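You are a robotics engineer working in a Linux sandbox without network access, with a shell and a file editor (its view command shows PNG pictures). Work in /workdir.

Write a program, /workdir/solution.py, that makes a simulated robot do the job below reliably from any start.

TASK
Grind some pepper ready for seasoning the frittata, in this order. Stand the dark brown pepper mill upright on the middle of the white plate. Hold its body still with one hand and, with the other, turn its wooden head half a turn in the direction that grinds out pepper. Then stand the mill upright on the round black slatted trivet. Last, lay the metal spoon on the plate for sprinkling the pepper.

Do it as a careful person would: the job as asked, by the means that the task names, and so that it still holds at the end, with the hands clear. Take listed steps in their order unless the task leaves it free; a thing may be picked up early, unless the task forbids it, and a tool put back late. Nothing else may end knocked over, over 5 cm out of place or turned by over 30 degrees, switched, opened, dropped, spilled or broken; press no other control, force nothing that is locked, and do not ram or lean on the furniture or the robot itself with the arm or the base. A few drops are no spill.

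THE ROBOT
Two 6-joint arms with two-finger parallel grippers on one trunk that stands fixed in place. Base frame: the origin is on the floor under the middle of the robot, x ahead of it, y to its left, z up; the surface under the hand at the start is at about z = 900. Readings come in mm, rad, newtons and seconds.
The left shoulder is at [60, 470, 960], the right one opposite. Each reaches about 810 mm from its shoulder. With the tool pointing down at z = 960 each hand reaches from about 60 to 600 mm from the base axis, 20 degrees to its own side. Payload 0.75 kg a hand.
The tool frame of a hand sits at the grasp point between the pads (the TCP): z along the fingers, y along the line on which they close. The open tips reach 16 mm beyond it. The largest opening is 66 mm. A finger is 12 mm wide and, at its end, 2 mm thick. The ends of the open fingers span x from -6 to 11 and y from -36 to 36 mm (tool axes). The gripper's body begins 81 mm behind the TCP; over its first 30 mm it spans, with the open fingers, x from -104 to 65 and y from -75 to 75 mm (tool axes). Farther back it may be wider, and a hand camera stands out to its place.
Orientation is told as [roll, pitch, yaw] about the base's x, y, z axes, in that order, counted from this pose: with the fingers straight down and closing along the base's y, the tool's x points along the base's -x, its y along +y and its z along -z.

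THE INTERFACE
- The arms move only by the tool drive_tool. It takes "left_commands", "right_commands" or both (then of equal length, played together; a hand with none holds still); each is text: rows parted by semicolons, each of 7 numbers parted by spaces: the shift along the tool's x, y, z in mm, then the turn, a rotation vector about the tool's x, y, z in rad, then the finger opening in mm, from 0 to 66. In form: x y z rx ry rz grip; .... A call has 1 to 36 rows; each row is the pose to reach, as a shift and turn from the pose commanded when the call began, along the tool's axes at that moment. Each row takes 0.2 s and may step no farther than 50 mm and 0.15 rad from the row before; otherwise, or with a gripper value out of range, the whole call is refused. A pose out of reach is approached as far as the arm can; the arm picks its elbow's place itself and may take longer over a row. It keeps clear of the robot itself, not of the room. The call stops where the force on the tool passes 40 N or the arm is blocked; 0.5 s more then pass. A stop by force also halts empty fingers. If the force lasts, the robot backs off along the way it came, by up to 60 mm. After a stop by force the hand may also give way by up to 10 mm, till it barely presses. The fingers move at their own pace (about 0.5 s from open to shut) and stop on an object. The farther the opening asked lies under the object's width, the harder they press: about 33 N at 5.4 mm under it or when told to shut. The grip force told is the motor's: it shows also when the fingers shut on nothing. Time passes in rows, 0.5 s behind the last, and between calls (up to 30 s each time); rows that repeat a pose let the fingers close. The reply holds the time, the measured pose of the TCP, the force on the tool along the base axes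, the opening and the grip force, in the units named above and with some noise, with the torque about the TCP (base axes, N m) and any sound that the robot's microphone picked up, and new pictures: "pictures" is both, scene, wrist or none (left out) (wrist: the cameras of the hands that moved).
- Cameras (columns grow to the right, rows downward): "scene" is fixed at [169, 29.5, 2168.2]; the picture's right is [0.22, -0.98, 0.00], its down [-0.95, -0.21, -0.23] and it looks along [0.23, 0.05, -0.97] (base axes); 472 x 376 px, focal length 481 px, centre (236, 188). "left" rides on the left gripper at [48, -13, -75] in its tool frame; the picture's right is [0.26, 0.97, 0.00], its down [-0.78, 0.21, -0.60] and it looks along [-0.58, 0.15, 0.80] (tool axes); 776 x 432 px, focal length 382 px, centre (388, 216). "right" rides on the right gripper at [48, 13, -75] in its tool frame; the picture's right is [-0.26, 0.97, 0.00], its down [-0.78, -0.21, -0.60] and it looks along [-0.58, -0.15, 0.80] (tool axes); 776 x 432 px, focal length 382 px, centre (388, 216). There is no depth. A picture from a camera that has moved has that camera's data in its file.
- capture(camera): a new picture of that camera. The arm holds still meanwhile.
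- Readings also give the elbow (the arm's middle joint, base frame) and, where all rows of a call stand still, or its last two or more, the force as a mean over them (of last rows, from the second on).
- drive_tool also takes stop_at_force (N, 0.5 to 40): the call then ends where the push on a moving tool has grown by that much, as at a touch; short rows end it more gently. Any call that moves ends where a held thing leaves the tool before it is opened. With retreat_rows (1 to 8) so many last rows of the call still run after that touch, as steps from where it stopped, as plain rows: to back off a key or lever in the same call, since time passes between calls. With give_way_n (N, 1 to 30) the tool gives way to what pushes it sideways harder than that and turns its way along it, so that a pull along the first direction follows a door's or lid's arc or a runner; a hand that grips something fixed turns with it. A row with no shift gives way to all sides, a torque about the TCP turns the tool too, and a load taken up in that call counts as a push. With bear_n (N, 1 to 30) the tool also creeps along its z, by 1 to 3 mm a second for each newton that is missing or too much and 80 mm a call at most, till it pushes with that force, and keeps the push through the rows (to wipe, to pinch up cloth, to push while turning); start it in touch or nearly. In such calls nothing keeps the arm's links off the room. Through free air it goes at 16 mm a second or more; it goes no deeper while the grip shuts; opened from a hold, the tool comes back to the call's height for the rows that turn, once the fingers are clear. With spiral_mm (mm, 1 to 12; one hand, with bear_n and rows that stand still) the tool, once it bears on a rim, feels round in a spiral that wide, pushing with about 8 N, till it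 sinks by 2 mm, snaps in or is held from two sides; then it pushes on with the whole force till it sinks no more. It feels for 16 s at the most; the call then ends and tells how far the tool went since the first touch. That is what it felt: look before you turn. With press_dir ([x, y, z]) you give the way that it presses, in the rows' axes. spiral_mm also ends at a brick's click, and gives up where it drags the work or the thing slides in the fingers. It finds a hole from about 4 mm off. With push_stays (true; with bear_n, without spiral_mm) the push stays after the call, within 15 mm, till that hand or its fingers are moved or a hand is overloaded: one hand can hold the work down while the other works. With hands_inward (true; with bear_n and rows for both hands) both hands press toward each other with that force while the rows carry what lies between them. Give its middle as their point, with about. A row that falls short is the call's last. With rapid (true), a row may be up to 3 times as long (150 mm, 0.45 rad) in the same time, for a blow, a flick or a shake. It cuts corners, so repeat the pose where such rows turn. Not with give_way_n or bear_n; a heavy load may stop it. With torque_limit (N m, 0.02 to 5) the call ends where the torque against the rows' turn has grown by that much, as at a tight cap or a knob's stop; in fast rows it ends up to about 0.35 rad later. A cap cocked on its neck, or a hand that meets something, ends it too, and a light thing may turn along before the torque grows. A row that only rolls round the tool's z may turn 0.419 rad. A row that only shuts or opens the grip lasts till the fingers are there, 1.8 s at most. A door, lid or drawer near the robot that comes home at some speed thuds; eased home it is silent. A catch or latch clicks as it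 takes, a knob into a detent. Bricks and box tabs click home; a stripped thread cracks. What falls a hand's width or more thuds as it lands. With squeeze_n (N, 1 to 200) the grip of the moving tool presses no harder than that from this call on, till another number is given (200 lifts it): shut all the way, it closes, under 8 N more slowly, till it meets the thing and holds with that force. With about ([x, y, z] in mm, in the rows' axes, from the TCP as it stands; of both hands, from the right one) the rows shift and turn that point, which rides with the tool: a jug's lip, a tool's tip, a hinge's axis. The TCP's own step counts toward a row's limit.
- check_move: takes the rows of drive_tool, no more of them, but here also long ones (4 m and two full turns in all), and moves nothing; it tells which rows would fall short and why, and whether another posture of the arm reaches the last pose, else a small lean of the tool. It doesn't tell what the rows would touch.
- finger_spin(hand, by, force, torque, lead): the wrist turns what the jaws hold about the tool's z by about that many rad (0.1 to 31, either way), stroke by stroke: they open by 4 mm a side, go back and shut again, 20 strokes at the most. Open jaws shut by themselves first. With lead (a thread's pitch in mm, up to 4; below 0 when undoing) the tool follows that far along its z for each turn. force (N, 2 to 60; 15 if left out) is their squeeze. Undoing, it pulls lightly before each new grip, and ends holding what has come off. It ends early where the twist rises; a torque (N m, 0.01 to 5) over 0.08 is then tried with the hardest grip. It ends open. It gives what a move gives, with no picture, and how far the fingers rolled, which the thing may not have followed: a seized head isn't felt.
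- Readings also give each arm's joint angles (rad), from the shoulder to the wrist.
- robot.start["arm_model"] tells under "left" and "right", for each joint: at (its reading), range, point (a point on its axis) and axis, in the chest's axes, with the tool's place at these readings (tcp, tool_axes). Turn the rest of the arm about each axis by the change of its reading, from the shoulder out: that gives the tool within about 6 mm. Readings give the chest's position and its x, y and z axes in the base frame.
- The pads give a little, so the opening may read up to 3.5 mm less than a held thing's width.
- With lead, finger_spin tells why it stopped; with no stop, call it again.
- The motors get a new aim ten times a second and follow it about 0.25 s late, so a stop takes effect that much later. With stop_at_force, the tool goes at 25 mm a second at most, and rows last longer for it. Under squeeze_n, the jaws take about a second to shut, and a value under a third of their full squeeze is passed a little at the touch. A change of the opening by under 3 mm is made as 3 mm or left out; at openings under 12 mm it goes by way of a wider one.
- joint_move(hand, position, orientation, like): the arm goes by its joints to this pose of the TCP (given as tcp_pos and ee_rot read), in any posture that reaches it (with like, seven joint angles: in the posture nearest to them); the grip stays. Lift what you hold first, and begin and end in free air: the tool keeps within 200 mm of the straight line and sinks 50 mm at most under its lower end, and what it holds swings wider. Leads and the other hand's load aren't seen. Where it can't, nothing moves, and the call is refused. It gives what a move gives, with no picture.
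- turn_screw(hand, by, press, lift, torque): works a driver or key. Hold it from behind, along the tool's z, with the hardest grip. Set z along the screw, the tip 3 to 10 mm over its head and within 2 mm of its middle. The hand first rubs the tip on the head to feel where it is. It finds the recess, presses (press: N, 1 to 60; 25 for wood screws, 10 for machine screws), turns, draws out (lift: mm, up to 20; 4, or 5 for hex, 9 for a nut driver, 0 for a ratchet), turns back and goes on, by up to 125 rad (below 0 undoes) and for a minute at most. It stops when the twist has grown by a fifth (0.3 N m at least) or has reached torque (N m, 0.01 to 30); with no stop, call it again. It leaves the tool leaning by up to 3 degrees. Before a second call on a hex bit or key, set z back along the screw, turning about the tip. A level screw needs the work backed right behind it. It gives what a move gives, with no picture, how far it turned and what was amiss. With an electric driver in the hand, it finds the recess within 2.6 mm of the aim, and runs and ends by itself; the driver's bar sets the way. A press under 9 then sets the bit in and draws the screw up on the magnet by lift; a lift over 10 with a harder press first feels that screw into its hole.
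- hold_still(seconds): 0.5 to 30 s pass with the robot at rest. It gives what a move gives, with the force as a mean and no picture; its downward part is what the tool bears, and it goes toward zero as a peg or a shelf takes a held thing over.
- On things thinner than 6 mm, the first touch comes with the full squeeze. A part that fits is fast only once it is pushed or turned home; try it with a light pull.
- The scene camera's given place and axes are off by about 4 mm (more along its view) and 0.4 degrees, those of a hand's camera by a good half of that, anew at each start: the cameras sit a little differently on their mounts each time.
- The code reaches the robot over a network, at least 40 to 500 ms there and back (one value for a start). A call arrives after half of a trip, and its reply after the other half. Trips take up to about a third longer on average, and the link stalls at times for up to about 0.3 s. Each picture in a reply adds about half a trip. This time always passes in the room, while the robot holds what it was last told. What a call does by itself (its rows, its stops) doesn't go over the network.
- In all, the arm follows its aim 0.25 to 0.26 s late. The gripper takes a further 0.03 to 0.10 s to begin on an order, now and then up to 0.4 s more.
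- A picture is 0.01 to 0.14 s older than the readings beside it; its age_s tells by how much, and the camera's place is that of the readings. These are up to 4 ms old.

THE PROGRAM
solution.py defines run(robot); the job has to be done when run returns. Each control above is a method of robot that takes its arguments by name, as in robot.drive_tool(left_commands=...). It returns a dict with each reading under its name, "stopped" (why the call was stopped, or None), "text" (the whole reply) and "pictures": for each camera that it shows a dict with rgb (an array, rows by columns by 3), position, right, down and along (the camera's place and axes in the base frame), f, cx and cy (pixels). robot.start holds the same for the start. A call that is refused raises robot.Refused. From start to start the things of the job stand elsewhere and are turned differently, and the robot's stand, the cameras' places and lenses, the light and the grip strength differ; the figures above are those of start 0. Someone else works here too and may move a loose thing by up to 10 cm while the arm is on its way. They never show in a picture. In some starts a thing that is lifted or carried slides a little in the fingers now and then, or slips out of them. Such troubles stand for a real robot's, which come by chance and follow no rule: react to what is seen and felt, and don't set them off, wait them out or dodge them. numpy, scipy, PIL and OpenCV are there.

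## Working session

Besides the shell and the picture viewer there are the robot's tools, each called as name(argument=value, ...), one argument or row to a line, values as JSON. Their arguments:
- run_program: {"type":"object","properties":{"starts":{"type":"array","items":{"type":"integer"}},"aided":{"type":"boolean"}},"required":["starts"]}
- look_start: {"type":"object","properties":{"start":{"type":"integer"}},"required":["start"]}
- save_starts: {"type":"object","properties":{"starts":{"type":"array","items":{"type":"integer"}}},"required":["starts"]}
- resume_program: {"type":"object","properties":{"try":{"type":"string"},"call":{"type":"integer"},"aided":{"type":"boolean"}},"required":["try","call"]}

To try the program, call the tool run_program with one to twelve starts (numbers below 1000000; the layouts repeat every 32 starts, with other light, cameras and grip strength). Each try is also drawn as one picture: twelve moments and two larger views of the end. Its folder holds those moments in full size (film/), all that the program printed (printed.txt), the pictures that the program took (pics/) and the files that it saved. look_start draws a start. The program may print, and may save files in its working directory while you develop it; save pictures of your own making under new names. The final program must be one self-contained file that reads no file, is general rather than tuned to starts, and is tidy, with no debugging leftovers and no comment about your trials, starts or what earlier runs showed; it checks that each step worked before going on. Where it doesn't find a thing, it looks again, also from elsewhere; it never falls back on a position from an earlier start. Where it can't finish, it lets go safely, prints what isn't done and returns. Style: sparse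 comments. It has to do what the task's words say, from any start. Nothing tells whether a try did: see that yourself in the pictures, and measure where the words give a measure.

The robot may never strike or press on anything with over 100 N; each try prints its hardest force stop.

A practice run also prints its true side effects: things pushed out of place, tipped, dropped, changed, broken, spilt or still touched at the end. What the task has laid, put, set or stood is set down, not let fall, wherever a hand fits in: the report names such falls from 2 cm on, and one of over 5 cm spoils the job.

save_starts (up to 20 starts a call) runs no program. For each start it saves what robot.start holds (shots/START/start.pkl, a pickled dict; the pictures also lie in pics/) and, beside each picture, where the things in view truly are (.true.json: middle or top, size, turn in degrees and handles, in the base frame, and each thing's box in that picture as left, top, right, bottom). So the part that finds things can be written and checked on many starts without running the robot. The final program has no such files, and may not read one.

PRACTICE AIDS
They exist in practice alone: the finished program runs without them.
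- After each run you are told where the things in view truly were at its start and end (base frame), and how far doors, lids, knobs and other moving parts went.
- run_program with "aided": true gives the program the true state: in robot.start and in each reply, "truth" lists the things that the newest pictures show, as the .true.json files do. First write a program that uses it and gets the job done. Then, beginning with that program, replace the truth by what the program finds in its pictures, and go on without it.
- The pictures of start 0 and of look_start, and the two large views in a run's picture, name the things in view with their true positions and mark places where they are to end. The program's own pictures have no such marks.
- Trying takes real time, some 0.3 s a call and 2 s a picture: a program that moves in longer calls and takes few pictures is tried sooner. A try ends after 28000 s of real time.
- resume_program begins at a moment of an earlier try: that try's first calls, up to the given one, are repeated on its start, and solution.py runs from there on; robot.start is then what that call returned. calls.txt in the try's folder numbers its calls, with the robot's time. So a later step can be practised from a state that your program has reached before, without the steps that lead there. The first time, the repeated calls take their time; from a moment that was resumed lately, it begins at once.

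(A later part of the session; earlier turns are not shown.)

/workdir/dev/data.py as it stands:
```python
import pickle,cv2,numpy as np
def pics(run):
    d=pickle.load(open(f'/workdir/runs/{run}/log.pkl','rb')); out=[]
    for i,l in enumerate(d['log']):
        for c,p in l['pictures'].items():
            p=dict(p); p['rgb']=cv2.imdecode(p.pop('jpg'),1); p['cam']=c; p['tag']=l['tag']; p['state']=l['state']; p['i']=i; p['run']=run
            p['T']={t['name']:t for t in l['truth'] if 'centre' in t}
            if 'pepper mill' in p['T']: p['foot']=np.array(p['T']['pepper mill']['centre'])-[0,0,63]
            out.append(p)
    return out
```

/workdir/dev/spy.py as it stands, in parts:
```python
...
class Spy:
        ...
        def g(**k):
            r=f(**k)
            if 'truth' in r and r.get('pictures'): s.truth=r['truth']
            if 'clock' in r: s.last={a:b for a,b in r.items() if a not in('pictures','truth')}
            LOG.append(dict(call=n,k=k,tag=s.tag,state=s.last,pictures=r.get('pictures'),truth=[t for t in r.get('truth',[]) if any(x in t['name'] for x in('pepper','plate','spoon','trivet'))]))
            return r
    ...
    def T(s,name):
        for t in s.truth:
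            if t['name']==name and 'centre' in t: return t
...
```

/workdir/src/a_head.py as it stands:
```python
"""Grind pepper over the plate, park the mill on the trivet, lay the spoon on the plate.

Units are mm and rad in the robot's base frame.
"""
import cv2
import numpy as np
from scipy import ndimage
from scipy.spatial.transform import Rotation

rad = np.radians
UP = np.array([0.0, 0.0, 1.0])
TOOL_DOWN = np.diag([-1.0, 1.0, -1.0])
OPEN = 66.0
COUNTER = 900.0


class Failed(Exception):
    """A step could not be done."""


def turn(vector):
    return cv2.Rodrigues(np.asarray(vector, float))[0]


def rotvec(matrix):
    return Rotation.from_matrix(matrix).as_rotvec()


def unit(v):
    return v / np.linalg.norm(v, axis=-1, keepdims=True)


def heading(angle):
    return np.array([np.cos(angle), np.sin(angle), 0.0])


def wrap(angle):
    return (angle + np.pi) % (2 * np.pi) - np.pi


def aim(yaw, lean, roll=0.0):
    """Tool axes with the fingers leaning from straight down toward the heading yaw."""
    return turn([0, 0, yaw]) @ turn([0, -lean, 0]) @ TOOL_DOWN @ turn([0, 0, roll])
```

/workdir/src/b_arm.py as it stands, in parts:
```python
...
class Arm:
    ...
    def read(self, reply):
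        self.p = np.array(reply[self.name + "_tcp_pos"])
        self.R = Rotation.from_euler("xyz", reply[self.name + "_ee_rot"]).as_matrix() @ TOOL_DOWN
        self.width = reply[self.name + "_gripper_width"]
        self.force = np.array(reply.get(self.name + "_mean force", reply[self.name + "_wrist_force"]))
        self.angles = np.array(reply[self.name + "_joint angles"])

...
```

View /workdir/view/a.png

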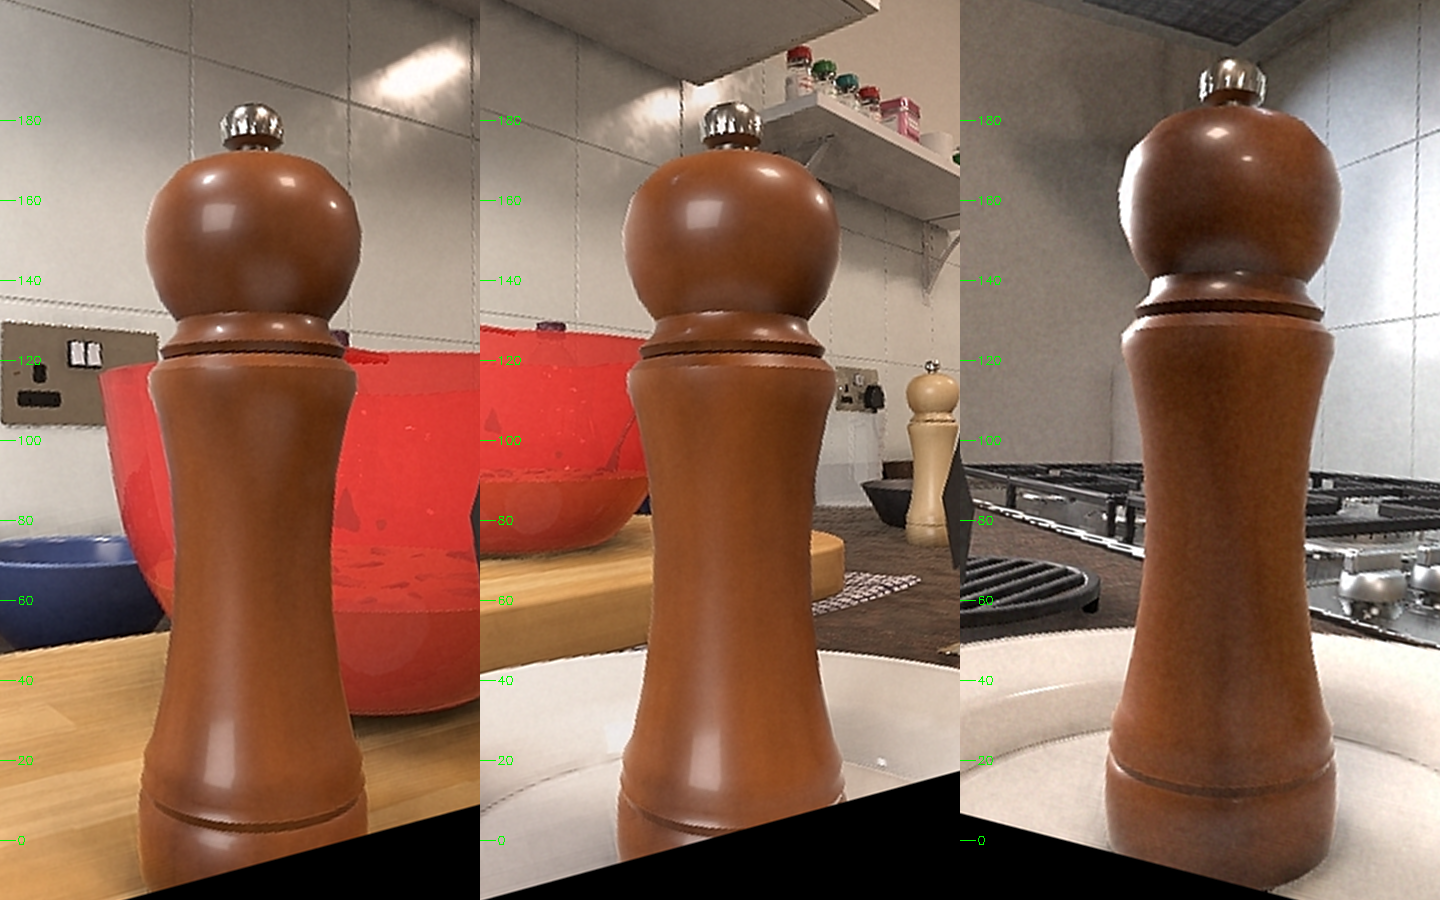

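run_program(
  starts=[3,4,10,19],
  aided=true,
)

```text
start 3: the program ran to its end; ended at 83 s after 53 calls; force stops 0; side effects: none; picture: runs/008_start3/film.png
truly, at the start (base frame, mm): pepper mill middle [592.0, -132.0, 1001.0], turned -90.0 degrees; dinner plate middle [358.0, -212.0, 912.0], turned 90.0 degrees; pepper mill head middle [592.0, -132.0, 1090.0], turned to 0.0 degrees (shut 0.0, open 360.0); trivet top [450.0, 115.0, 918.0], turned -176.0 degrees; spoon middle [362.0, -430.0, 909.0], turned -19.0 degrees; oven temperature dial middle [219.0, 330.0, 796.0], turned to 0.0 degrees (shut 0.0, open 260.0); salt mill head middle [630.0, -710.0, 1052.0], turned to 0.0 degrees (shut 0.0, open 360.0); oven mode dial middle [219.0, 670.0, 796.0], turned to 0.0 degrees (shut 0.0, open 270.0); table fork middle [679.0, -348.0, 1028.0], turned 63.0 degrees; courgette slice middle [638.0, -253.0, 984.0], turned -23.0 degrees; courgette slice middle [664.0, -283.0, 984.0], turned 156.0 degrees; pepper mill nut middle [592.0, -132.0, 1122.0], turned to 0.0 degrees (shut 0.0, open 180.0); front middle burner cap middle [675.0, 550.0, 924.0], turned -90.0 degrees
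truly, at the end (base frame, mm): pepper mill middle [360.0, -221.0, 969.0], turned -77.0 degrees; dinner plate middle [358.0, -212.0, 912.0], turned 90.0 degrees; pepper mill head middle [360.0, -221.0, 1058.0], turned to 0.0 degrees (shut 0.0, open 360.0); trivet top [450.0, 115.0, 918.0], turned -176.0 degrees; spoon middle [362.0, -430.0, 909.0], turned -19.0 degrees; pepper mill nut middle [360.0, -221.0, 1090.0], turned to 0.0 degrees (shut 0.0, open 180.0); top drawer unit drawer middle [459.0, -100.0, 769.0], slid to 0.0 (shut 0.0, open 475.0); courgette slice middle [638.0, -253.0, 984.0], turned -23.0 degrees; courgette slice middle [658.0, -215.0, 984.0], turned 151.0 degrees; trivet middle [450.0, 115.0, 909.0], turned -176.0 degrees; courgette slice middle [664.0, -283.0, 984.0], turned 156.0 degrees; courgette slice middle [678.0, -249.0, 984.0], turned 138.0 degrees; courgette slice middle [702.0, -207.0, 984.0], turned -57.0 degrees; wooden chopping board middle [689.0, -270.0, 920.0], turned -91.0 degrees; red mixing bowl middle [702.0, -262.0, 1005.0], turned -55.0 degrees; courgette slice middle [716.0, -243.0, 984.0], turned -70.0 degrees
truly, parts that move: pepper mill head turns from 0 (shut) to 360 (open) degrees: 0 at the start, 0 to 0 on the way, 0 at the end; oven temperature dial turns from 0 (shut) to 260 (open) degrees: 0 at the start, 0 to 0 on the way, 0 at the end; salt mill head turns from 0 (shut) to 360 (open) degrees: 0 at the start, 0 to 0 on the way, 0 at the end; oven mode dial turns from 0 (shut) to 270 (open) degrees: 0 at the start, 0 to 0 on the way, 0 at the end; pepper mill nut turns from 0 (shut) to 180 (open) degrees: 0 at the start, 0 to 0 on the way, 0 at the end; top drawer unit drawer slides from 0 (shut) to 475 (open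) mm: 0 at the start, 0 to 0 on the way, 0 at the end; back left burner knob turns from 0 (shut) to 180 (open) degrees: 0 at the start, 0 to 0 on the way, 0 at the end; front left burner knob turns from 0 (shut) to 180 (open) degrees: 0 at the start, 0 to 0 on the way, 0 at the end
[0.0, 0.2, 0.0, 0.5]] [1. 0. 8.]
right down [ 358. -212.  991.] err [ 0.6 -0.6 -1.1] [-0.   0.1 -0.2] [[0.0, 0.8, -0.2, 0.1], [0.0, 0.2, 0.0, 0.5]] [0. 1. 8.]
right down [ 358. -212.  988.] err [ 0.  -1.6 -0.6] [-0.   0.1 -0.4] [[0.0, 0.8, -0.2, 0.1], [0.0, 0.2, 0.0, 0.5]] [1. 0. 9.]
right down [ 358. -212.  985.] err [ 0.6 -1.6  2.4] [ 0.3  0.  -0.5] [[0.0, 0.8, -0.2, 0.1], [0.0, 0.2, 0.0, 0.5]] [ 0. -1. 10.]
right down [ 358. -212.  982.] err [ 0.2 -1.8  5.5] [ 0.8 -0.7 -0.4] [[0.0, 0.8, -0.2, 0.1], [0.0, 0.2, 0.0, 0.5]] [ 2.  1. 13.]
right down [ 358. -212.  979.] err [ 0.6 -1.6  8.4] [ 1.  -0.8 -0.4] [[0.0, 0.8, -0.2, 0.1], [0.0, 0.2, 0.0, 0.5]] [-2. -7. 13.]
right down [ 358. -212.  976.] err [ 1.5 -1.1 11. ] [ 1.4 -1.3 -0.4] [[0.0, 0.8, -0.2, 0.1], [0.0, 0.2, 0.0, 0.5]] [ 1. -3. 17.]
right side [ 322. -253.  991.] err [-0.6 -0.6  2.7] [ 0.2 -0.6 -0.1] [[0.1, 0.5, -0.2, 0.1], [0.0, 0.2, 0.1, 0.3]] [11. 10. -7.]
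right side [ 275. -291. 1006.] err [ 0.7 -2.  -0.6] [ 0.1 -0.2 -0.3] [[0.1, 0.3, 0.0, 0.1], [0.0, 0.2, 0.1, 0.1]] [  3.   4. -11.]
right side [ 260. -304. 1066.] err [-2.   1.2  3.4] [ 0.3 -0.4  0.3] [[0.1, 0.3, -0.1, 0.1], [0.4, -0.2, 0.1, 0.2]] [-6. -6. -9.]
right side [ 283. -285. 1106.] err [ 1.2 -0.4 -1. ] [ 0.1  0.1 -0.3] [[-0.0, 0.3, -0.1, 0.1], [0.4, -0.1, 0.1, 0.1]] [ -8.  -5. -10.]
right side [ 318. -256. 1121.] err [ 2.1 -1.2 -1.2] [ 0.2 -0.3 -0.4] [[-0.0, 0.3, 0.2, 0.1], [0.4, -0.2, 0.1, -0.4]] [ -9.  -9. -11.]
right roll [ 325. -250. 1131.] err [2.1 0.3 3.8] [ 0.6 -0.7 -0.7] [[-0.0, 0.2, -0.2, -0.2], [0.4, -0.2, 0.1, -0.4]] [ 3.  1. -6.]
right roll [ 325. -250. 1131.] err [-0.4 -1.8 -1.7] [-0.5  0.6  0. ] [[-0.0, 0.2, -0.2, -0.2], [0.4, -0.2, 0.1, -0.4]] [-1. -1.  2.]
right roll [ 325. -250. 1131.] err [ 0.5 -1.5  0.3] [-0.1 -0.2 -0.1] [[-0.0, 0.2, -0.2, -0.1], [0.4, -0.2, 0.1, -0.4]] [12.  9.  9.]
right away [ 252. -310. 1126.] err [ 0.6 -0.9 -0.5] [-0.3  0.2 -0.2] [[-0.0, 0.3, -0.2, -0.1], [0.4, -0.2, 0.1, -0.2]] [10.  8.  9.]
left side [ 292.  -65. 1036.] err [0.3 1.1 1. ] [ 0.1 -0.  -0.2] [[0.1, 0.0, 0.0, 0.2], [0.0, -0.1, 0.0, 0.0]] [-7. 15. -3.]
left side [ 312. -111. 1006.] err [-1.4 -0.3 -0.3] [-0.1 -0.1 -0.3] [[0.1, 0.0, 0.2, -0.0], [0.0, -0.2, 0.0, 0.0]] [-7. 17. -1.]
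left side [ 328. -148.  996.] err [ 1.8  1.9 -1.7] [ 0.1 -0.   0.4] [[0.1, 0.0, 0.2, -0.2], [0.0, -0.2, 0.0, 0.0]] [-8. 15.  3.]
left side [ 342. -180.  986.] err [-2.1 -0.3 -3.7] [ 0.3  0.3 -0.1] [[0.1, 0.0, 0.3, -0.2], [0.0, -0.1, 0.0, 0.0]] [-8. 19.  2.]

start 4: the program ran to its end; ended at 71 s after 53 calls; force stops 0; side effects: none; picture: runs/008_start4/film.png
truly, at the start (base frame, mm): pepper mill middle [592.0, 168.0, 1001.0], turned -90.0 degrees; dinner plate middle [385.0, 150.0, 912.0], turned -90.0 degrees; pepper mill head middle [592.0, 168.0, 1090.0], turned to 0.0 degrees (shut 0.0, open 360.0); trivet top [423.0, 491.0, 918.0], turned 17.0 degrees; spoon middle [326.0, -164.0, 909.0], turned -150.0 degrees; trivet middle [423.0, 491.0, 909.0], turned 17.0 degrees; salt mill nut middle [630.0, -410.0, 1084.0], turned to 0.0 degrees (shut 0.0, open 180.0); salt mill head middle [630.0, -410.0, 1052.0], turned to 0.0 degrees (shut 0.0, open 360.0); back left burner knob middle [598.0, 408.0, 917.0], turned to 0.0 degrees (shut 0.0, open 180.0); salt mill middle [630.0, -410.0, 963.0], turned -90.0 degrees; oven temperature dial middle [219.0, 630.0, 796.0], turned to 0.0 degrees (shut 0.0, open 260.0); front left burner knob middle [658.0, 408.0, 917.0], turned to 0.0 degrees (shut 0.0, open 180.0)
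truly, at the end (base frame, mm): pepper mill middle [378.0, 151.0, 969.0], turned -106.0 degrees; dinner plate middle [385.0, 150.0, 912.0], turned -90.0 degrees; pepper mill head middle [378.0, 151.0, 1058.0], turned to 0.0 degrees (shut 0.0, open 360.0); trivet top [423.0, 491.0, 918.0], turned 17.0 degrees; spoon middle [326.0, -164.0, 909.0], turned -150.0 degrees; pepper mill nut middle [378.0, 151.0, 1090.0], turned to 0.0 degrees (shut 0.0, open 180.0); top drawer unit drawer middle [459.0, 200.0, 769.0], slid to 0.0 (shut 0.0, open 475.0); courgette slice middle [638.0, 47.0, 984.0], turned -23.0 degrees; courgette slice middle [658.0, 85.0, 984.0], turned 151.0 degrees; courgette slice middle [664.0, 17.0, 984.0], turned 156.0 degrees; courgette slice middle [678.0, 51.0, 984.0], turned 138.0 degrees; courgette slice middle [702.0, 93.0, 984.0], turned -57.0 degrees; wooden chopping board middle [689.0, 30.0, 920.0], turned -91.0 degrees; red mixing bowl middle [702.0, 38.0, 1005.0], turned -55.0 degrees; table fork middle [679.0, -48.0, 1028.0], turned 63.0 degrees; courgette slice middle [716.0, 57.0, 984.0], turned -70.0 degrees
truly, parts that move: pepper mill head turns from 0 (shut) to 360 (open) degrees: 0 at the start, 0 to 0 on the way, 0 at the end; salt mill nut turns from 0 (shut) to 180 (open) degrees: 0 at the start, 0 to 0 on the way, 0 at the end; salt mill head turns from 0 (shut) to 360 (open) degrees: 0 at the start, 0 to 0 on the way, 0 at the end; back left burner knob turns from 0 (shut) to 180 (open) degrees: 0 at the start, 0 to 0 on the way, 0 at the end; oven temperature dial turns from 0 (shut) to 260 (open) degrees: 0 at the start, 0 to 0 on the way, 0 at the end; front left burner knob turns from 0 (shut) to 180 (open) degrees: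 0 at the start, 0 to 0 on the way, 0 at the end; top drawer unit drawer slides from 0 (shut) to 475 (open) mm: 0 at the start, 0 to 0 on the way, 0 at the end; back middle burner knob turns from 0 (shut) to 180 (open) degrees: 0 at the start, 0 to 0 on the way, 0 at the end
0.0, 0.2, 0.3, 0.2]] [ 1. -2.  6.]
left down [385. 150. 991.] err [-1.2 -0.4 -1.2] [ 0.1  0.4 -0.4] [[-0.1, 0.7, -0.1, -0.1], [0.0, 0.2, 0.3, 0.2]] [-0. -1.  6.]
left down [385. 150. 988.] err [-1.3  0.4 -0.3] [-0.   0.3 -0.3] [[-0.1, 0.7, -0.1, -0.1], [0.0, 0.2, 0.3, 0.2]] [ 2. -0.  7.]
left down [385. 150. 985.] err [-0.3  0.   0.4] [-0.1  0.  -0.2] [[-0.1, 0.7, -0.1, -0.1], [0.0, 0.2, 0.3, 0.2]] [ 1. -0.  6.]
left down [385. 150. 982.] err [-0.5 -0.1  3.4] [-0.4 -0.4 -0.3] [[-0.1, 0.7, -0.1, -0.1], [0.0, 0.2, 0.3, 0.2]] [-0. -2.  9.]
left down [385. 150. 979.] err [ 0.  -0.9  6.5] [-0.6 -1.  -0.4] [[-0.1, 0.7, -0.1, -0.1], [0.0, 0.2, 0.3, 0.2]] [-1. -2. 12.]
left down [385. 150. 976.] err [ 0.5 -1.2  9.4] [-0.8 -1.4 -0.5] [[-0.1, 0.7, -0.1, -0.1], [0.0, 0.2, 0.3, 0.2]] [-0.  1. 12.]
left side [343. 186. 991.] err [-0.6 -0.3  3.9] [-0.4 -0.3 -0.3] [[-0.1, 0.3, -0.1, -0.1], [0.0, 0.2, 0.3, 0.3]] [10. -9. -7.]
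left side [ 300.  229. 1006.] err [-0.3 -1.6 -0.9] [-0.  -0.2 -0.4] [[-0.1, 0.5, -0.1, -0.1], [0.0, 0.2, 0.3, -0.1]] [  1.  -2. -11.]
left side [ 286.  243. 1066.] err [ 1.1  1.3 -0.1] [ 0.  -0.3  0.6] [[-0.1, 0.5, 0.0, -0.1], [0.0, 0.1, 0.3, -0.3]] [-5.  7. -7.]
left side [ 307.  222. 1106.] err [-1.4  2.3  1.4] [-0.  -0.2  0.1] [[-0.1, 0.5, 0.2, -0.1], [0.0, -0.3, 0.3, -0.2]] [-7.  7. -8.]
left side [ 339.  190. 1121.] err [ 1.2 -0.2 -0.1] [0.2 0.  0.1] [[-0.1, 0.5, -0.0, -0.1], [0.0, -0.1, 0.3, -0.0]] [-10.  11. -11.]
left roll [ 346.  183. 1131.] err [-0.   1.2  2.5] [-0.4 -0.2 -0.3] [[-0.1, 0.2, -0.0, -0.2], [0.0, -0.1, 0.3, -0.0]] [ 11. -12.   8.]
left roll [ 346.  183. 1131.] err [-0.6 -0.2 -4.6] [0.5 0.7 0.1] [[-0.1, 0.2, -0.0, -0.2], [0.0, -0.1, 0.3, -0.0]] [-8.  9. -7.]
left roll [ 346.  183. 1131.] err [-1.  -0.8  2.9] [-0.6 -0.4  0.2] [[-0.1, 0.2, -0.0, -0.2], [0.0, -0.1, 0.3, -0.0]] [-1. -0. -7.]
left away [ 279.  250. 1126.] err [0.5 1.4 1.4] [-0.3 -0.3 -0.1] [[-0.1, -0.0, -0.0, -0.3], [0.0, -0.1, 0.4, -0.0]] [ 9. -9.  9.]
right side [ 301.   -0. 1036.] err [-2.2  2.  -1.1] [-0.   0.   0.2] [[0.0, 0.0, -0.1, -0.1], [0.2, 0.1, 0.0, 0.0]] [ -6. -13.  -2.]
right side [ 323.   44. 1006.] err [ 0.8 -0.8  0.5] [-0.1  0.1 -0.2] [[0.0, 0.0, -0.1, 0.1], [0.2, 0.1, 0.0, 0.0]] [ -8. -13.  -0.]
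right side [342.  80. 996.] err [ 0.7 -0.5  1. ] [-0.  -0.1 -0.2] [[0.0, 0.0, -0.1, 0.2], [0.2, 0.0, 0.0, 0.0]] [ -7. -11.   3.]
right side [357. 111. 986.] err [ 0.7 -0.1 -0.8] [-0.3  0.1 -0.2] [[0.0, 0.0, -0.2, 0.2], [0.2, 0.0, 0.0, 0.3]] [ -7. -15.   2.]

start 10: the program ran to its end; ended at 78 s after 53 calls; force stops 0; side effects: none; picture: runs/008_start10/film.png
truly, at the start (base frame, mm): pepper mill middle [592.0, 68.0, 1001.0], turned -90.0 degrees; dinner plate middle [385.0, 50.0, 912.0], turned -90.0 degrees; pepper mill head middle [592.0, 68.0, 1090.0], turned to 0.0 degrees (shut 0.0, open 360.0); trivet top [341.0, 319.0, 918.0], turned 0.0 degrees; spoon middle [374.0, -217.0, 909.0], turned -136.0 degrees; trivet middle [341.0, 319.0, 909.0], turned 0.0 degrees; salt mill nut middle [630.0, -510.0, 1084.0], turned to 0.0 degrees (shut 0.0, open 180.0); salt mill head middle [630.0, -510.0, 1052.0], turned to 0.0 degrees (shut 0.0, open 360.0); oven temperature dial middle [219.0, 530.0, 796.0], turned to 0.0 degrees (shut 0.0, open 260.0); salt mill middle [630.0, -510.0, 963.0], turned -90.0 degrees; back left burner knob middle [598.0, 308.0, 917.0], turned to 0.0 degrees (shut 0.0, open 180.0)
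truly, at the end (base frame, mm): pepper mill middle [383.0, 47.0, 969.0], turned -106.0 degrees; dinner plate middle [385.0, 50.0, 912.0], turned -90.0 degrees; pepper mill head middle [383.0, 47.0, 1058.0], turned to 0.0 degrees (shut 0.0, open 360.0); spoon middle [374.0, -217.0, 909.0], turned -136.0 degrees; pepper mill nut middle [383.0, 47.0, 1090.0], turned to 0.0 degrees (shut 0.0, open 180.0); top drawer unit drawer middle [459.0, 100.0, 769.0], slid to 0.0 (shut 0.0, open 475.0); courgette slice middle [638.0, -53.0, 984.0], turned -23.0 degrees; trivet middle [341.0, 319.0, 909.0], turned 0.0 degrees; courgette slice middle [658.0, -15.0, 984.0], turned 151.0 degrees; courgette slice middle [664.0, -83.0, 984.0], turned 156.0 degrees; courgette slice middle [678.0, -49.0, 984.0], turned 138.0 degrees; courgette slice middle [702.0, -7.0, 984.0], turned -57.0 degrees; wooden chopping board middle [688.0, -70.0, 920.0], turned -91.0 degrees; red mixing bowl middle [702.0, -62.0, 1005.0], turned -55.0 degrees; table fork middle [679.0, -148.0, 1028.0], turned 63.0 degrees; courgette slice middle [716.0, -43.0, 984.0], turned -70.0 degrees
truly, parts that move: pepper mill head turns from 0 (shut) to 360 (open) degrees: 0 at the start, 0 to 0 on the way, 0 at the end; salt mill nut turns from 0 (shut) to 180 (open) degrees: 0 at the start, 0 to 0 on the way, 0 at the end; salt mill head turns from 0 (shut) to 360 (open) degrees: 0 at the start, 0 to 0 on the way, 0 at the end; oven temperature dial turns from 0 (shut) to 260 (open) degrees: 0 at the start, 0 to 0 on the way, 0 at the end; back left burner knob turns from 0 (shut) to 180 (open) degrees: 0 at the start, 0 to 0 on the way, 0 at the end; front left burner knob turns from 0 (shut) to 180 (open) degrees: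 0 at the start, 0 to 0 on the way, 0 at the end; top drawer unit drawer slides from 0 (shut) to 475 (open) mm: 0 at the start, 0 to 0 on the way, 0 at the end; back middle burner knob turns from 0 (shut) to 180 (open) degrees: 0 at the start, 0 to 0 on the way, 0 at the end
.5] [[-0.3, 0.8, -0.1, 0.2], [0.0, 0.5, 0.1, 0.1]] [ 1. -2.  5.]
left down [385.  50. 991.] err [0.1 1.6 0.7] [ 0.2 -0.1 -0. ] [[-0.3, 0.8, -0.1, 0.2], [0.0, 0.5, 0.1, 0.1]] [ 1. -2.  6.]
left down [385.  50. 988.] err [-0.1  1.3  0.7] [ 0.3  0.  -0. ] [[-0.3, 0.8, -0.1, 0.2], [0.0, 0.5, 0.1, 0.1]] [-1.  1.  5.]
left down [385.  50. 985.] err [0.  1.3 1. ] [-0.  -0.1  0. ] [[-0.3, 0.8, -0.1, 0.2], [0.0, 0.5, 0.1, 0.1]] [ 1. -1.  6.]
left down [385.  50. 982.] err [0.1 1.1 3.7] [-0.2 -0.3  0. ] [[-0.3, 0.8, -0.1, 0.2], [0.0, 0.5, 0.1, 0.1]] [-0.  1.  7.]
left down [385.  50. 979.] err [0.4 0.8 6.5] [-0.4 -0.4  0.1] [[-0.3, 0.8, -0.1, 0.2], [0.0, 0.5, 0.1, 0.1]] [-1.  1.  7.]
left down [385.  50. 976.] err [1.1 0.3 9.2] [-1.1 -0.8  0.1] [[-0.3, 0.8, -0.1, 0.2], [0.0, 0.5, 0.1, 0.1]] [ 2. -2. 10.]
left side [353.  87. 991.] err [-0.1  2.9  4. ] [-0.2 -0.3  0.1] [[-0.3, 0.3, -0.1, 0.2], [0.0, 0.5, 0.4, 0.1]] [  9. -10.  -7.]
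left side [ 316.  134. 1006.] err [-0.   2.7  0.5] [-0.1 -0.1  0. ] [[-0.3, 0.0, 0.2, 0.2], [0.0, 0.5, 0.4, 0.1]] [  1.  -1. -10.]
left side [ 304.  150. 1066.] err [-0.1  1.   5.1] [-0.3 -0.5  0.2] [[-0.3, 0.0, 0.0, 0.2], [0.0, 0.1, 0.4, 0.2]] [-6.  9. -6.]
left side [ 322.  126. 1106.] err [1.1 1.2 1.9] [-0.3 -0.4  0.3] [[-0.3, 0.0, 0.2, 0.2], [0.0, -0.2, 0.4, -0.0]] [-9. 10. -8.]
left side [ 350.   91. 1121.] err [-0.7 -0.7  0. ] [-0.4 -0.1  0.1] [[-0.3, 0.0, 0.6, 0.2], [0.0, -0.5, 0.4, -0.4]] [-12.  16. -13.]
left roll [ 356.   83. 1131.] err [ 2.8 -2.3  8.7] [-1.6 -1.2  0. ] [[-0.3, -0.0, 0.6, -0.2], [0.0, -0.5, 0.4, -0.4]] [ 15. -21.  15.]
left roll [ 356.   83. 1131.] err [-1.4  1.9 -0.6] [0.3 0.4 0.2] [[-0.3, -0.0, 0.6, -0.2], [0.0, -0.5, 0.7, -0.4]] [ 11. -14.   8.]
left roll [ 356.   83. 1131.] err [ 3.7 -4.2 -0.1] [-0.5 -0.3  0.1] [[-0.3, -0.0, 0.6, -0.2], [0.0, -0.5, 0.7, -0.4]] [-3.  4. -1.]
left away [ 298.  158. 1126.] err [ 1.7 -1.8  2. ] [-0.3 -0.3  0. ] [[-0.3, 0.2, 0.6, -0.2], [0.0, -0.5, 0.3, -0.4]] [ 11. -13.   9.]
right side [ 293.  -97. 1036.] err [-1.1  0.5 -1.5] [-0.2  0.   0.1] [[0.0, 0.0, 0.0, 0.0], [0.2, 0.1, 0.0, 0.0]] [2. 1. 7.]
right side [ 319.  -55. 1006.] err [ 0.7 -0.5  1.7] [ 0.3 -0.3 -0.2] [[0.0, 0.0, 0.1, -0.2], [0.2, -0.1, 0.0, 0.0]] [ -7. -11.  -1.]
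right side [341. -21. 996.] err [ 0.9 -2.3 -3.2] [-0.5  0.3  0. ] [[0.0, 0.0, 0.1, -0.0], [0.2, -0.1, 0.3, 0.0]] [1. 3. 6.]
right side [359.   9. 986.] err [ 2.1 -0.9 -1.7] [-0.5  0.3 -0.1] [[0.0, 0.0, -0.0, -0.0], [0.2, -0.0, 0.3, 0.4]] [ -7. -13.   1.]

start 19: the program ran to its end; ended at 59 s after 53 calls; force stops 0; side effects: none; picture: runs/008_start19/film.png
truly, at the start (base frame, mm): pepper mill middle [592.0, -132.0, 1001.0], turned -90.0 degrees; dinner plate middle [385.0, -150.0, 912.0], turned -90.0 degrees; pepper mill head middle [592.0, -132.0, 1090.0], turned to 0.0 degrees (shut 0.0, open 360.0); trivet top [363.0, 224.0, 918.0], turned -174.0 degrees; spoon middle [386.0, -437.0, 909.0], turned 46.0 degrees; trivet middle [363.0, 224.0, 909.0], turned -174.0 degrees; oven temperature dial middle [219.0, 330.0, 796.0], turned to 0.0 degrees (shut 0.0, open 260.0); salt mill head middle [630.0, -710.0, 1052.0], turned to 0.0 degrees (shut 0.0, open 360.0); table fork middle [679.0, -348.0, 1028.0], turned 63.0 degrees; courgette slice middle [664.0, -283.0, 984.0], turned 156.0 degrees; front middle burner cap middle [675.0, 550.0, 924.0], turned -90.0 degrees
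truly, at the end (base frame, mm): pepper mill middle [389.0, -155.0, 969.0], turned -78.0 degrees; dinner plate middle [385.0, -150.0, 912.0], turned -90.0 degrees; pepper mill head middle [389.0, -155.0, 1058.0], turned to -0.0 degrees (shut 0.0, open 360.0); trivet top [363.0, 224.0, 918.0], turned -174.0 degrees; spoon middle [386.0, -437.0, 909.0], turned 46.0 degrees; pepper mill nut middle [389.0, -155.0, 1090.0], turned to 0.0 degrees (shut 0.0, open 180.0); top drawer unit drawer middle [459.0, -100.0, 769.0], slid to 0.0 (shut 0.0, open 475.0); courgette slice middle [637.0, -254.0, 984.0], turned -22.0 degrees; courgette slice middle [656.0, -215.0, 984.0], turned 152.0 degrees; back left burner knob middle [598.0, 108.0, 917.0], turned to 0.0 degrees (shut 0.0, open 180.0); courgette slice middle [677.0, -249.0, 985.0], turned 139.0 degrees; courgette slice middle [663.0, -283.0, 985.0], turned 157.0 degrees; trivet middle [363.0, 224.0, 909.0], turned -174.0 degrees; courgette slice middle [700.0, -206.0, 984.0], turned -56.0 degrees; courgette offcut middle [719.0, -188.0, 985.0], turned -19.0 degrees; wooden chopping board middle [688.0, -270.0, 920.0], turned -91.0 degrees
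truly, parts that move: pepper mill head turns from 0 (shut) to 360 (open) degrees: 0 at the start, 0 to 0 on the way, -0 at the end; oven temperature dial turns from 0 (shut) to 260 (open) degrees: 0 at the start, 0 to 0 on the way, 0 at the end; salt mill head turns from 0 (shut) to 360 (open) degrees: 0 at the start, 0 to 0 on the way, 0 at the end; pepper mill nut turns from 0 (shut) to 180 (open) degrees: 0 at the start, 0 to 0 on the way, 0 at the end; top drawer unit drawer slides from 0 (shut) to 475 (open) mm: 0 at the start, 0 to 0 on the way, 0 at the end; back left burner knob turns from 0 (shut) to 180 (open) degrees: 0 at the start, 0 to 0 on the way, 0 at the end; second drawer unit drawer slides from 0 (shut) to 475 (open) mm: 0 at the start, 0 to 0 on the way, 0 at the end; front left burner knob turns from 0 (shut) to 180 (open) degrees: 0 at the start, 0 to 0 on the way, 0 at the end
3  0.6] [0.2 0.1 0.1] [[0.0, 0.6, 0.3, 0.3], [0.1, 0.0, 0.2, 0.3]] [3. 0. 6.]
right down [ 385. -150.  991.] err [ 0.3 -0.1  0. ] [0.2 0.1 0.1] [[0.0, 0.6, 0.3, 0.3], [0.1, 0.0, 0.2, 0.3]] [3. 1. 7.]
right down [ 385. -150.  988.] err [ 0.5  0.3 -0.4] [0.2 0.1 0.1] [[0.0, 0.6, 0.3, 0.3], [0.1, 0.0, 0.2, 0.3]] [3. 0. 7.]
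right down [ 385. -150.  985.] err [ 0.3  0.2 -1.1] [0.1 0.1 0.1] [[0.0, 0.6, 0.3, 0.3], [0.1, 0.0, 0.2, 0.3]] [ 2. -0.  7.]
right down [ 385. -150.  982.] err [ 0.4  0.4 -0.7] [0.2 0.1 0.2] [[0.0, 0.6, 0.3, 0.3], [0.1, 0.0, 0.2, 0.3]] [3. 0. 7.]
right down [ 385. -150.  979.] err [0.1 0.8 2.1] [ 0.3 -0.5  0.2] [[0.0, 0.6, 0.3, 0.3], [0.1, 0.0, 0.2, 0.3]] [2. 0. 9.]
right down [ 385. -150.  976.] err [0.  0.8 5.1] [ 0.7 -0.9  0.2] [[0.0, 0.6, 0.3, 0.3], [0.1, 0.0, 0.2, 0.3]] [ 2.  2. 11.]
right side [ 353. -190.  991.] err [2.  0.2 1. ] [ 0.4 -0.4 -0.4] [[-0.0, 0.8, 0.3, 0.3], [0.1, 0.0, 0.1, -0.2]] [10. 10. -7.]
right side [ 310. -231. 1006.] err [ 0.7 -0.9  4.4] [ 0.4 -0.6 -0.1] [[-0.0, 0.4, 0.2, 0.3], [0.1, 0.0, 0.1, -0.1]] [  1.   2. -12.]
right side [ 295. -245. 1066.] err [-1.7 -0.3  1.9] [ 0.1 -0.3  0.1] [[-0.0, 0.4, 0.3, 0.3], [0.1, -0.3, 0.1, -0.1]] [-7. -8. -8.]
right side [ 317. -224. 1106.] err [ 0.2 -0.4  0.9] [ 0.1  0.1 -0.2] [[-0.0, 0.4, 0.2, 0.3], [0.1, -0.3, 0.1, 0.0]] [-10.  -7.  -9.]
right side [ 349. -193. 1121.] err [ 1.5  1.  -2.6] [-0.   0.   0.1] [[-0.0, 0.4, 0.3, 0.3], [0.1, -0.1, 0.1, -0.2]] [-11. -12. -12.]
right roll [ 356. -186. 1131.] err [0.6 2.3 6. ] [ 1.  -1.1 -0.3] [[-0.0, 0.1, 0.3, -0.2], [0.1, -0.1, 0.1, -0.2]] [ 4.  3. -3.]
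right roll [ 356. -186. 1131.] err [-0.3 -1.4 -3.6] [-0.6  0.4  0.3] [[-0.0, 0.1, 0.3, -0.2], [0.1, -0.1, 0.4, -0.2]] [2. 3. 7.]
right roll [ 356. -186. 1131.] err [0.5 0.7 3.2] [ 0.5 -0.6  0.2] [[-0.0, 0.1, 0.3, -0.2], [0.1, -0.1, 0.4, -0.2]] [ 1. -0. -7.]
right away [ 288. -252. 1126.] err [0.  0.7 1.2] [ 0.3 -0.4  0.2] [[-0.0, 0.0, 0.3, -0.4], [0.1, -0.1, 0.4, -0.2]] [10. 11. 10.]
left side [ 310.   -5. 1036.] err [-0.6 -2.5  0.2] [-0.2 -0.  -0.1] [[-0.1, 0.0, -0.2, -0.1], [0.0, 0.2, 0.0, 0.0]] [-6. 12. -1.]
left side [ 333.  -49. 1006.] err [ 0.9 -0.5  0.3] [0.3 0.1 0.1] [[-0.1, 0.0, -0.6, 0.3], [0.0, 0.3, 0.0, 0.0]] [-8. 12. -0.]
left side [352. -84. 996.] err [2.9 1.2 3.5] [-0.6 -0.4  0.4] [[-0.1, 0.0, -0.6, -0.0], [0.0, 0.2, 0.0, 0.0]] [-2.  5.  4.]
left side [ 368. -115.  986.] err [-1.3  2.5 -3.3] [ 0.6  0.1 -0.2] [[-0.1, 0.0, -0.2, -0.0], [0.0, 0.0, 0.0, 0.1]] [-8. 14.  2.]
```

```bash
cd /workdir
cat > src/c_mill.py <<'E'
# ---------------------------------------------------------------- pictures

def camera_axes(picture):
    return np.array([picture["right"], picture["down"], picture["along"]])


def project(picture, points):
    c = (points - picture["position"]) @ camera_axes(picture).T
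    return c[..., :2] / np.maximum(c[..., 2:], 1.0) * picture["f"] + [picture["cx"] - 0.5, picture["cy"] - 0.5]


def sample(image, pixels):
    flat = pixels.reshape(-1, pixels.shape[-2], 2).astype(np.float32)
    out = cv2.remap(image, flat[..., 0], flat[..., 1], cv2.INTER_LINEAR, borderMode=cv2.BORDER_REPLICATE)
    return out.reshape(pixels.shape[:-1] + image.shape[2:])


def in_view(picture, pixels, margin=2):
    rows, columns = picture["rgb"].shape[:2]
    return ((pixels > margin) & (pixels < [columns - 1 - margin, rows - 1 - margin])).all(-1)


def log_colour(picture, blur):
    return np.log(cv2.GaussianBlur(picture["rgb"].astype(np.float32), (0, 0), blur) + 12)


# ---------------------------------------------------------------- the mill

# Height over the foot and radius.
MILL_SHAPE = np.array([
    (0, 0), (0, 27), (2, 28.4), (17, 28.5), (19.5, 27.7), (21.5, 28), (27.5, 27), (29.5, 26), (38.5, 24), (50.5, 22),
    (63.5, 20.3), (80.5, 19.8), (97.5, 21.3), (109.5, 23.7), (118.5, 25.8), (121.5, 26), (124.5, 24), (126, 22.8),
    (127, 23.2), (129.5, 21.8), (132.5, 19.8), (136, 19.3), (141.5, 23), (148.5, 25.8), (156.5, 26.8), (163.5, 25.6),
    (169.5, 22), (174, 17), (176.5, 12), (177.8, 5), (180, 5), (180.5, 7), (183.5, 7.9), (187.5, 6.5), (190, 3.5),
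    (190, 0)])


def mill_surface(shape):
    """Rings of the mill's surface: height, radius and the slope of the normal."""
    length = np.r_[0, np.cumsum(np.linalg.norm(np.diff(shape, axis=0), axis=1))]
    s = np.arange(0, length[-1], 0.02)
    h, r = (ndimage.gaussian_filter1d(np.interp(s, length, c), 50, mode="nearest") for c in shape.T)
    slope = np.arctan2(-np.gradient(r), np.gradient(h))
    tick = np.floor(s / 1.0 + np.r_[0, np.cumsum(abs(np.diff(slope)))] / rad(2))
    keep = np.flatnonzero(np.diff(tick))
    return h[keep], r[keep], slope[keep]


MILL_RINGS = mill_surface(MILL_SHAPE)


def mill_outline(picture, foot, axis, spacing):
    """Points of the mill's outline as the camera sees it, their normals and heights on the mill."""
    h, r, slope = MILL_RINGS
    eye = picture["position"] - foot
    eye_h = eye @ axis
    eye_r = np.linalg.norm(eye - eye_h * axis)
    toward = (eye - eye_h * axis) / eye_r
    cos = (r - np.tan(slope) * (eye_h - h)) / eye_r
    ok = abs(cos) < 1
    h, r, slope, cos = h[ok], r[ok], slope[ok], cos[ok]
    sin = np.sqrt(1 - cos ** 2)
    levels = np.arange(0.5, 190, 1.5)
    t = (levels - eye_h) / (h - eye_h + 1e-6)[:, None]
    miss = np.hypot(eye_r + t * (r * cos - eye_r)[:, None], t * (r * sin)[:, None])
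    ok = ((miss > np.interp(levels, *MILL_RINGS[:2]) - 0.15) | (t < 0)).all(1)
    h, r, slope, cos, sin = (np.tile(v[ok], 2)[:, None] for v in (h, r, slope, cos, sin))
    sin[len(sin) // 2:] *= -1
    outward = cos * toward + sin * np.cross(axis, toward)
    points = foot + h * axis + r * outward
    keep = np.unique(np.round(project(picture, points) / spacing), axis=0, return_index=True)[1]
    return points[keep], (np.cos(slope) * outward + np.sin(slope) * axis)[keep], h[keep, 0]


def outline_pixels(picture, points, normals):
    """Pixels of outline points, their outward directions and the pixels per mm along these."""
    pixels = project(picture, points)
    direction = unit(normals @ camera_axes(picture)[:2].T)
    return pixels, direction, ((project(picture, points + normals) - pixels) * direction).sum(1)


E
cat > dev/prof.py <<'E'
import sys; sys.path.insert(0,'dev')
from data import *
exec(open('src/a_head.py').read()+open('src/c_mill.py').read())
def crude(p,foot,axis,it=(40,24,12,8,5,4,3),wide=True):
    L=log_colour(p,0.8)
    best=None
    pts,nr,h=mill_outline(p,foot,axis,6); px,d,g=outline_pixels(p,pts,nr)
    L2=log_colour(p,2); gx=cv2.Sobel(L2,-1,1,0)/8; gy=cv2.Sobel(L2,-1,0,1)/8
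    sh=np.stack(np.meshgrid(np.arange(-45,46,2),np.arange(-45,46,2)),-1).reshape(-1,1,2)
    e=np.linalg.norm(sample(gx,px+sh)*d[:,:1]+sample(gy,px+sh)*d[:,1:],axis=-1)
    s=(np.minimum(e,0.08)*in_view(p,px+sh)).mean(1); b=sh[s.argmax(),0]
    A=camera_axes(p); dep=(pts.mean(0)-p['position'])@A[2]
    foot=foot+b@A[:2]*dep/p['f']
    for R in (8,6,5,4,3,3):
        pts,nr,h=mill_outline(p,foot,axis,4); px,d,g=outline_pixels(p,pts,nr)
        o=np.arange(-R-.5,R+.51,.5); S=sample(L,px[:,None]+o[:,None]*d[:,None])
        G=np.linalg.norm(S[:,2:]-S[:,:-2],axis=-1); oo=o[1:-1]
        k=(G*np.exp(-.5*(oo/R)**2)).argmax(1); kk=np.clip(k,1,len(oo)-2); i=np.arange(len(k))
        a,b_,c=G[i,kk-1],G[i,kk],G[i,kk+1]; off=oo[kk]+.5*np.clip((a-c)/(2*(a-2*b_+c)-1e-9),-1,1)
        w0=np.clip(b_/0.15,0,1)**2*in_view(p,px,5)
        mid=foot+axis*110
        J=np.c_[nr,np.cross(pts-mid,nr)]*g[:,None]; x=np.zeros(6)
        for _ in range(8):
            w=w0/(1+((off-J@x)/(R/4))**2)**2
            x=np.linalg.solve(J.T@(J*w[:,None])+np.diag([.01]*3+[100]*3),J.T@(w*off))
        axis=turn(x[3:])@axis; foot=mid+x[:3]-axis*110
    return foot,axis,(pts,nr,h,g,off-J@x,w,J)
if __name__=='__main__':
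    np.set_printoptions(precision=1,suppress=True,linewidth=200)
    P=[p for r in ['007_start1','008_start3','008_start4','008_start10','008_start19'] for p in pics(r)]
    P=[p for p in P if np.linalg.norm(p['position']-p['foot']-UP*100)>150]
    print(len(P))
    for p in P: p['fit']=crude(p,p['foot']*1.,UP)
    for rep in range(4):
        sh=MILL_SHAPE; t=unit(np.gradient(sh,axis=0)); n=np.c_[-t[:,1],t[:,0]]
        s=np.r_[0,np.cumsum(np.linalg.norm(np.diff(sh,axis=0),axis=1))]
        H=np.zeros((len(sh),)*2); b=np.zeros(len(sh))
        for p in P:
            foot,axis,(pts,nr,h,g,res,w,J)=p['fit']
            if w.sum()/len(w)<0.45: continue
            r=np.linalg.norm(pts-foot-h[:,None]*axis,axis=1)
            ss=np.arange(0,s[-1],.1); hh,rr=np.interp(ss,s,sh[:,0]),np.interp(ss,s,sh[:,1])
            sp=ss[((h[:,None]-hh)**2+(r[:,None]-rr)**2).argmin(1)]
            B=np.stack([np.interp(sp,s,np.eye(len(sh))[k]) for k in range(len(sh))],1)*g[:,None]
            H+=B.T@(B*w[:,None]); b+=B.T@(w*res)
        x=np.linalg.solve(H+np.eye(len(sh))*20,b); print(x)
        MILL_SHAPE=sh+n*x[:,None]; MILL_SHAPE[0]=[MILL_SHAPE[1,0],0]; MILL_SHAPE[-1]=[MILL_SHAPE[-2,0],0]
        MILL_SHAPE[:,0]=np.maximum.accumulate(MILL_SHAPE[:,0])
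        MILL_RINGS=mill_surface(MILL_SHAPE)
        for p in P: p['fit']=crude(p,*p['fit'][:2])
    print(MILL_SHAPE.round(1).tolist())
    for p in P[:34]:
        foot,axis,(pts,nr,h,g,res,w,J)=p['fit']; st=p['state']; c=p['cam']
        Rr=Rotation.from_euler('xyz',st[c+'_ee_rot']).as_matrix()@TOOL_DOWN; tp=np.array(st[c+'_tcp_pos'])
        Rc=turn(np.cross(axis,UP)); true=Rc@(tp-foot)+p['foot']
        print(p['run'][4:],c[0],p['i'],'q %.2f'%(w.sum()/len(w)),'tilt',np.degrees(rotvec(Rc))[:2],'true-read tcp',true-tp,'lean',np.degrees(np.arccos(-Rr[2,2])).round())
E
python3 dev/prof.py
```

```text
70
[ 0.   0.1  0.  -0.   0.  -0.1 -0.1 -0.  -0.2 -0.2 -0.1 -0.1 -0.2 -0.2 -0.1 -0.   0.1 -0.1 -0.   0.1 -0.1 -0.2  0.   0.1  0.1  0.  -0.   0.  -0.2 -0.  -0.1 -0.   0.   0.   0.   0. ]
[ 0.   0.1 -0.   0.   0.  -0.1 -0.1 -0.1 -0.2 -0.1 -0.1 -0.  -0.1 -0.1 -0.1  0.   0.1 -0.  -0.1  0.1 -0.1 -0.1  0.   0.1  0.   0.  -0.  -0.  -0.1 -0.  -0.1 -0.   0.   0.   0.   0. ]
[ 0.   0.1 -0.  -0.  -0.  -0.1 -0.1 -0.1 -0.1 -0.1 -0.1 -0.1 -0.1 -0.1 -0.1  0.   0.1 -0.1 -0.1  0.1 -0.1 -0.1 -0.   0.   0.   0.  -0.   0.  -0.2 -0.  -0.1 -0.1 -0.   0.   0.   0. ]
[ 0.   0.1 -0.1 -0.  -0.  -0.  -0.1 -0.  -0.  -0.1 -0.1 -0.1 -0.1 -0.1 -0.   0.   0.1 -0.1 -0.1  0.1 -0.1 -0.1  0.   0.   0.   0.  -0.  -0.  -0.1 -0.  -0.1 -0.1  0.   0.   0.   0. ]
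[[-0.4, 0.0], [-0.4, 27.0], [2.0, 28.3], [17.0, 28.4], [19.5, 27.7], [21.5, 27.8], [27.4, 26.8], [29.4, 25.8], [38.4, 23.5], [50.4, 21.5], [63.5, 20.0], [80.5, 19.6], [97.6, 20.9], [109.6, 23.2], [118.6, 25.5], [121.5, 26.0], [124.8, 24.4], [125.9, 22.6], [127.0, 23.0], [129.7, 22.1], [132.4, 19.5], [136.2, 18.9], [141.5, 23.0], [148.4, 26.0], [156.5, 27.0], [163.5, 25.7], [169.5, 22.0], [174.0, 17.0], [175.9, 11.8], [177.7, 4.9], [180.2, 4.8], [180.6, 6.9], [183.5, 8.0], [187.6, 6.6], [190.1, 3.5], [190.1, 0.0]]
start1 l 3 q 0.57 tilt [-0.5 -0.6] true-read tcp [-0.2  3.1  5.3] lean 50.0
start1 l 5 q 0.54 tilt [-0.2 -0.3] true-read tcp [-0.8  4.4  5.1] lean 55.0
start1 l 7 q 0.39 tilt [-0.5 -0.4] true-read tcp [0.8 6.  4. ] lean 72.0
start1 l 30 q 0.50 tilt [0.2 0.1] true-read tcp [0.8 3.3 6.5] lean 56.0
start1 l 32 q 0.41 tilt [-0.5 -0.2] true-read tcp [-0.1 -1.   5. ] lean 36.0
start1 l 34 q 0.45 tilt [-0.5  0. ] true-read tcp [-0.1 -2.3  3.3] lean 20.0
start1 l 36 q 0.55 tilt [-0.7  0.1] true-read tcp [ 0.7 -2.7 -0.4] lean 5.0
start1 l 38 q 0.52 tilt [-0.6  0.4] true-read tcp [-0.3 -1.4 -0.6] lean 11.0
start1 l 40 q 0.52 tilt [-0.6  0.1] true-read tcp [ 1.  -2.8 -0.3] lean 10.0
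start1 l 42 q 0.53 tilt [-0.6 -0.1] true-read tcp [ 1.1 -4.9 -0.1] lean 10.0
start1 l 44 q 0.51 tilt [-0.8 -0.1] true-read tcp [-1.3 -2.3  3.4] lean 10.0
start1 r 46 q 0.51 tilt [-2.4  0.4] true-read tcp [-1.8  6.3  4.3] lean 50.0
start1 r 48 q 0.53 tilt [-1.9  0.2] true-read tcp [-3.9  5.4  1.1] lean 55.0
start1 r 50 q 0.37 tilt [-1.3  0.2] true-read tcp [-7.5  5.9 -1.5] lean 80.0
start3 r 3 q 0.65 tilt [-3.7  1.5] true-read tcp [ 0.7  1.9 -0.7] lean 50.0
start3 r 5 q 0.63 tilt [-3.8  1.7] true-read tcp [ 0.9  1.2 -1.4] lean 55.0
start3 r 7 q 0.45 tilt [-4.2  1.4] true-read tcp [ 2.6 -0.6 -3.5] lean 72.0
start3 r 30 q 0.63 tilt [-5.1  1.5] true-read tcp [ 4.9 -7.  -0.7] lean 55.0
start3 r 32 q 0.50 tilt [-3.   0.6] true-read tcp [ 0.4 -2.2 -2.3] lean 36.0
start3 r 34 q 0.45 tilt [-3.   1.9] true-read tcp [ 2.7 -1.7 -1.3] lean 20.0
start3 r 36 q 0.56 tilt [-2.5  2.1] true-read tcp [ 4.  -2.8 -1.8] lean 5.0
start3 r 38 q 0.54 tilt [-2.8  1.7] true-read tcp [ 3.7 -1.2 -2.5] lean 11.0
start3 r 40 q 0.56 tilt [-2.6  2. ] true-read tcp [ 4.7 -3.1 -2.2] lean 9.0
start3 r 42 q 0.50 tilt [-2.2  2.1] true-read tcp [ 3.8 -5.5 -3.4] lean 10.0
start3 r 44 q 0.48 tilt [-2.7  2.3] true-read tcp [ 1.9 -0.3  1.7] lean 10.0
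start3 l 46 q 0.45 tilt [1.5 7.1] true-read tcp [22.5  5.4  7.3] lean 50.0
start3 l 48 q 0.43 tilt [-0.2  6.9] true-read tcp [18.3  8.3  0.4] lean 55.0
start3 l 50 q 0.30 tilt [-0.6  7.1] true-read tcp [20.1  7.6 -1.7] lean 80.0
start4 l 3 q 0.63 tilt [-1.6  3.4] true-read tcp [4.9 7.9 4. ] lean 50.0
start4 l 5 q 0.59 tilt [-2.2  3. ] true-read tcp [2.8 5.9 0.9] lean 55.0
start4 l 7 q 0.38 tilt [-2.9  3.1] true-read tcp [ 1.1  4.5 -0.8] lean 72.0
start4 l 30 q 0.54 tilt [-1.3  3.5] true-read tcp [2.9 4.9 1.3] lean 55.0
start4 l 32 q 0.47 tilt [-0.6  2.8] true-read tcp [5.5 5.2 1.8] lean 35.0
start4 l 34 q 0.49 tilt [0.3 2.4] true-read tcp [5.  4.3 0.9] lean 20.0
```

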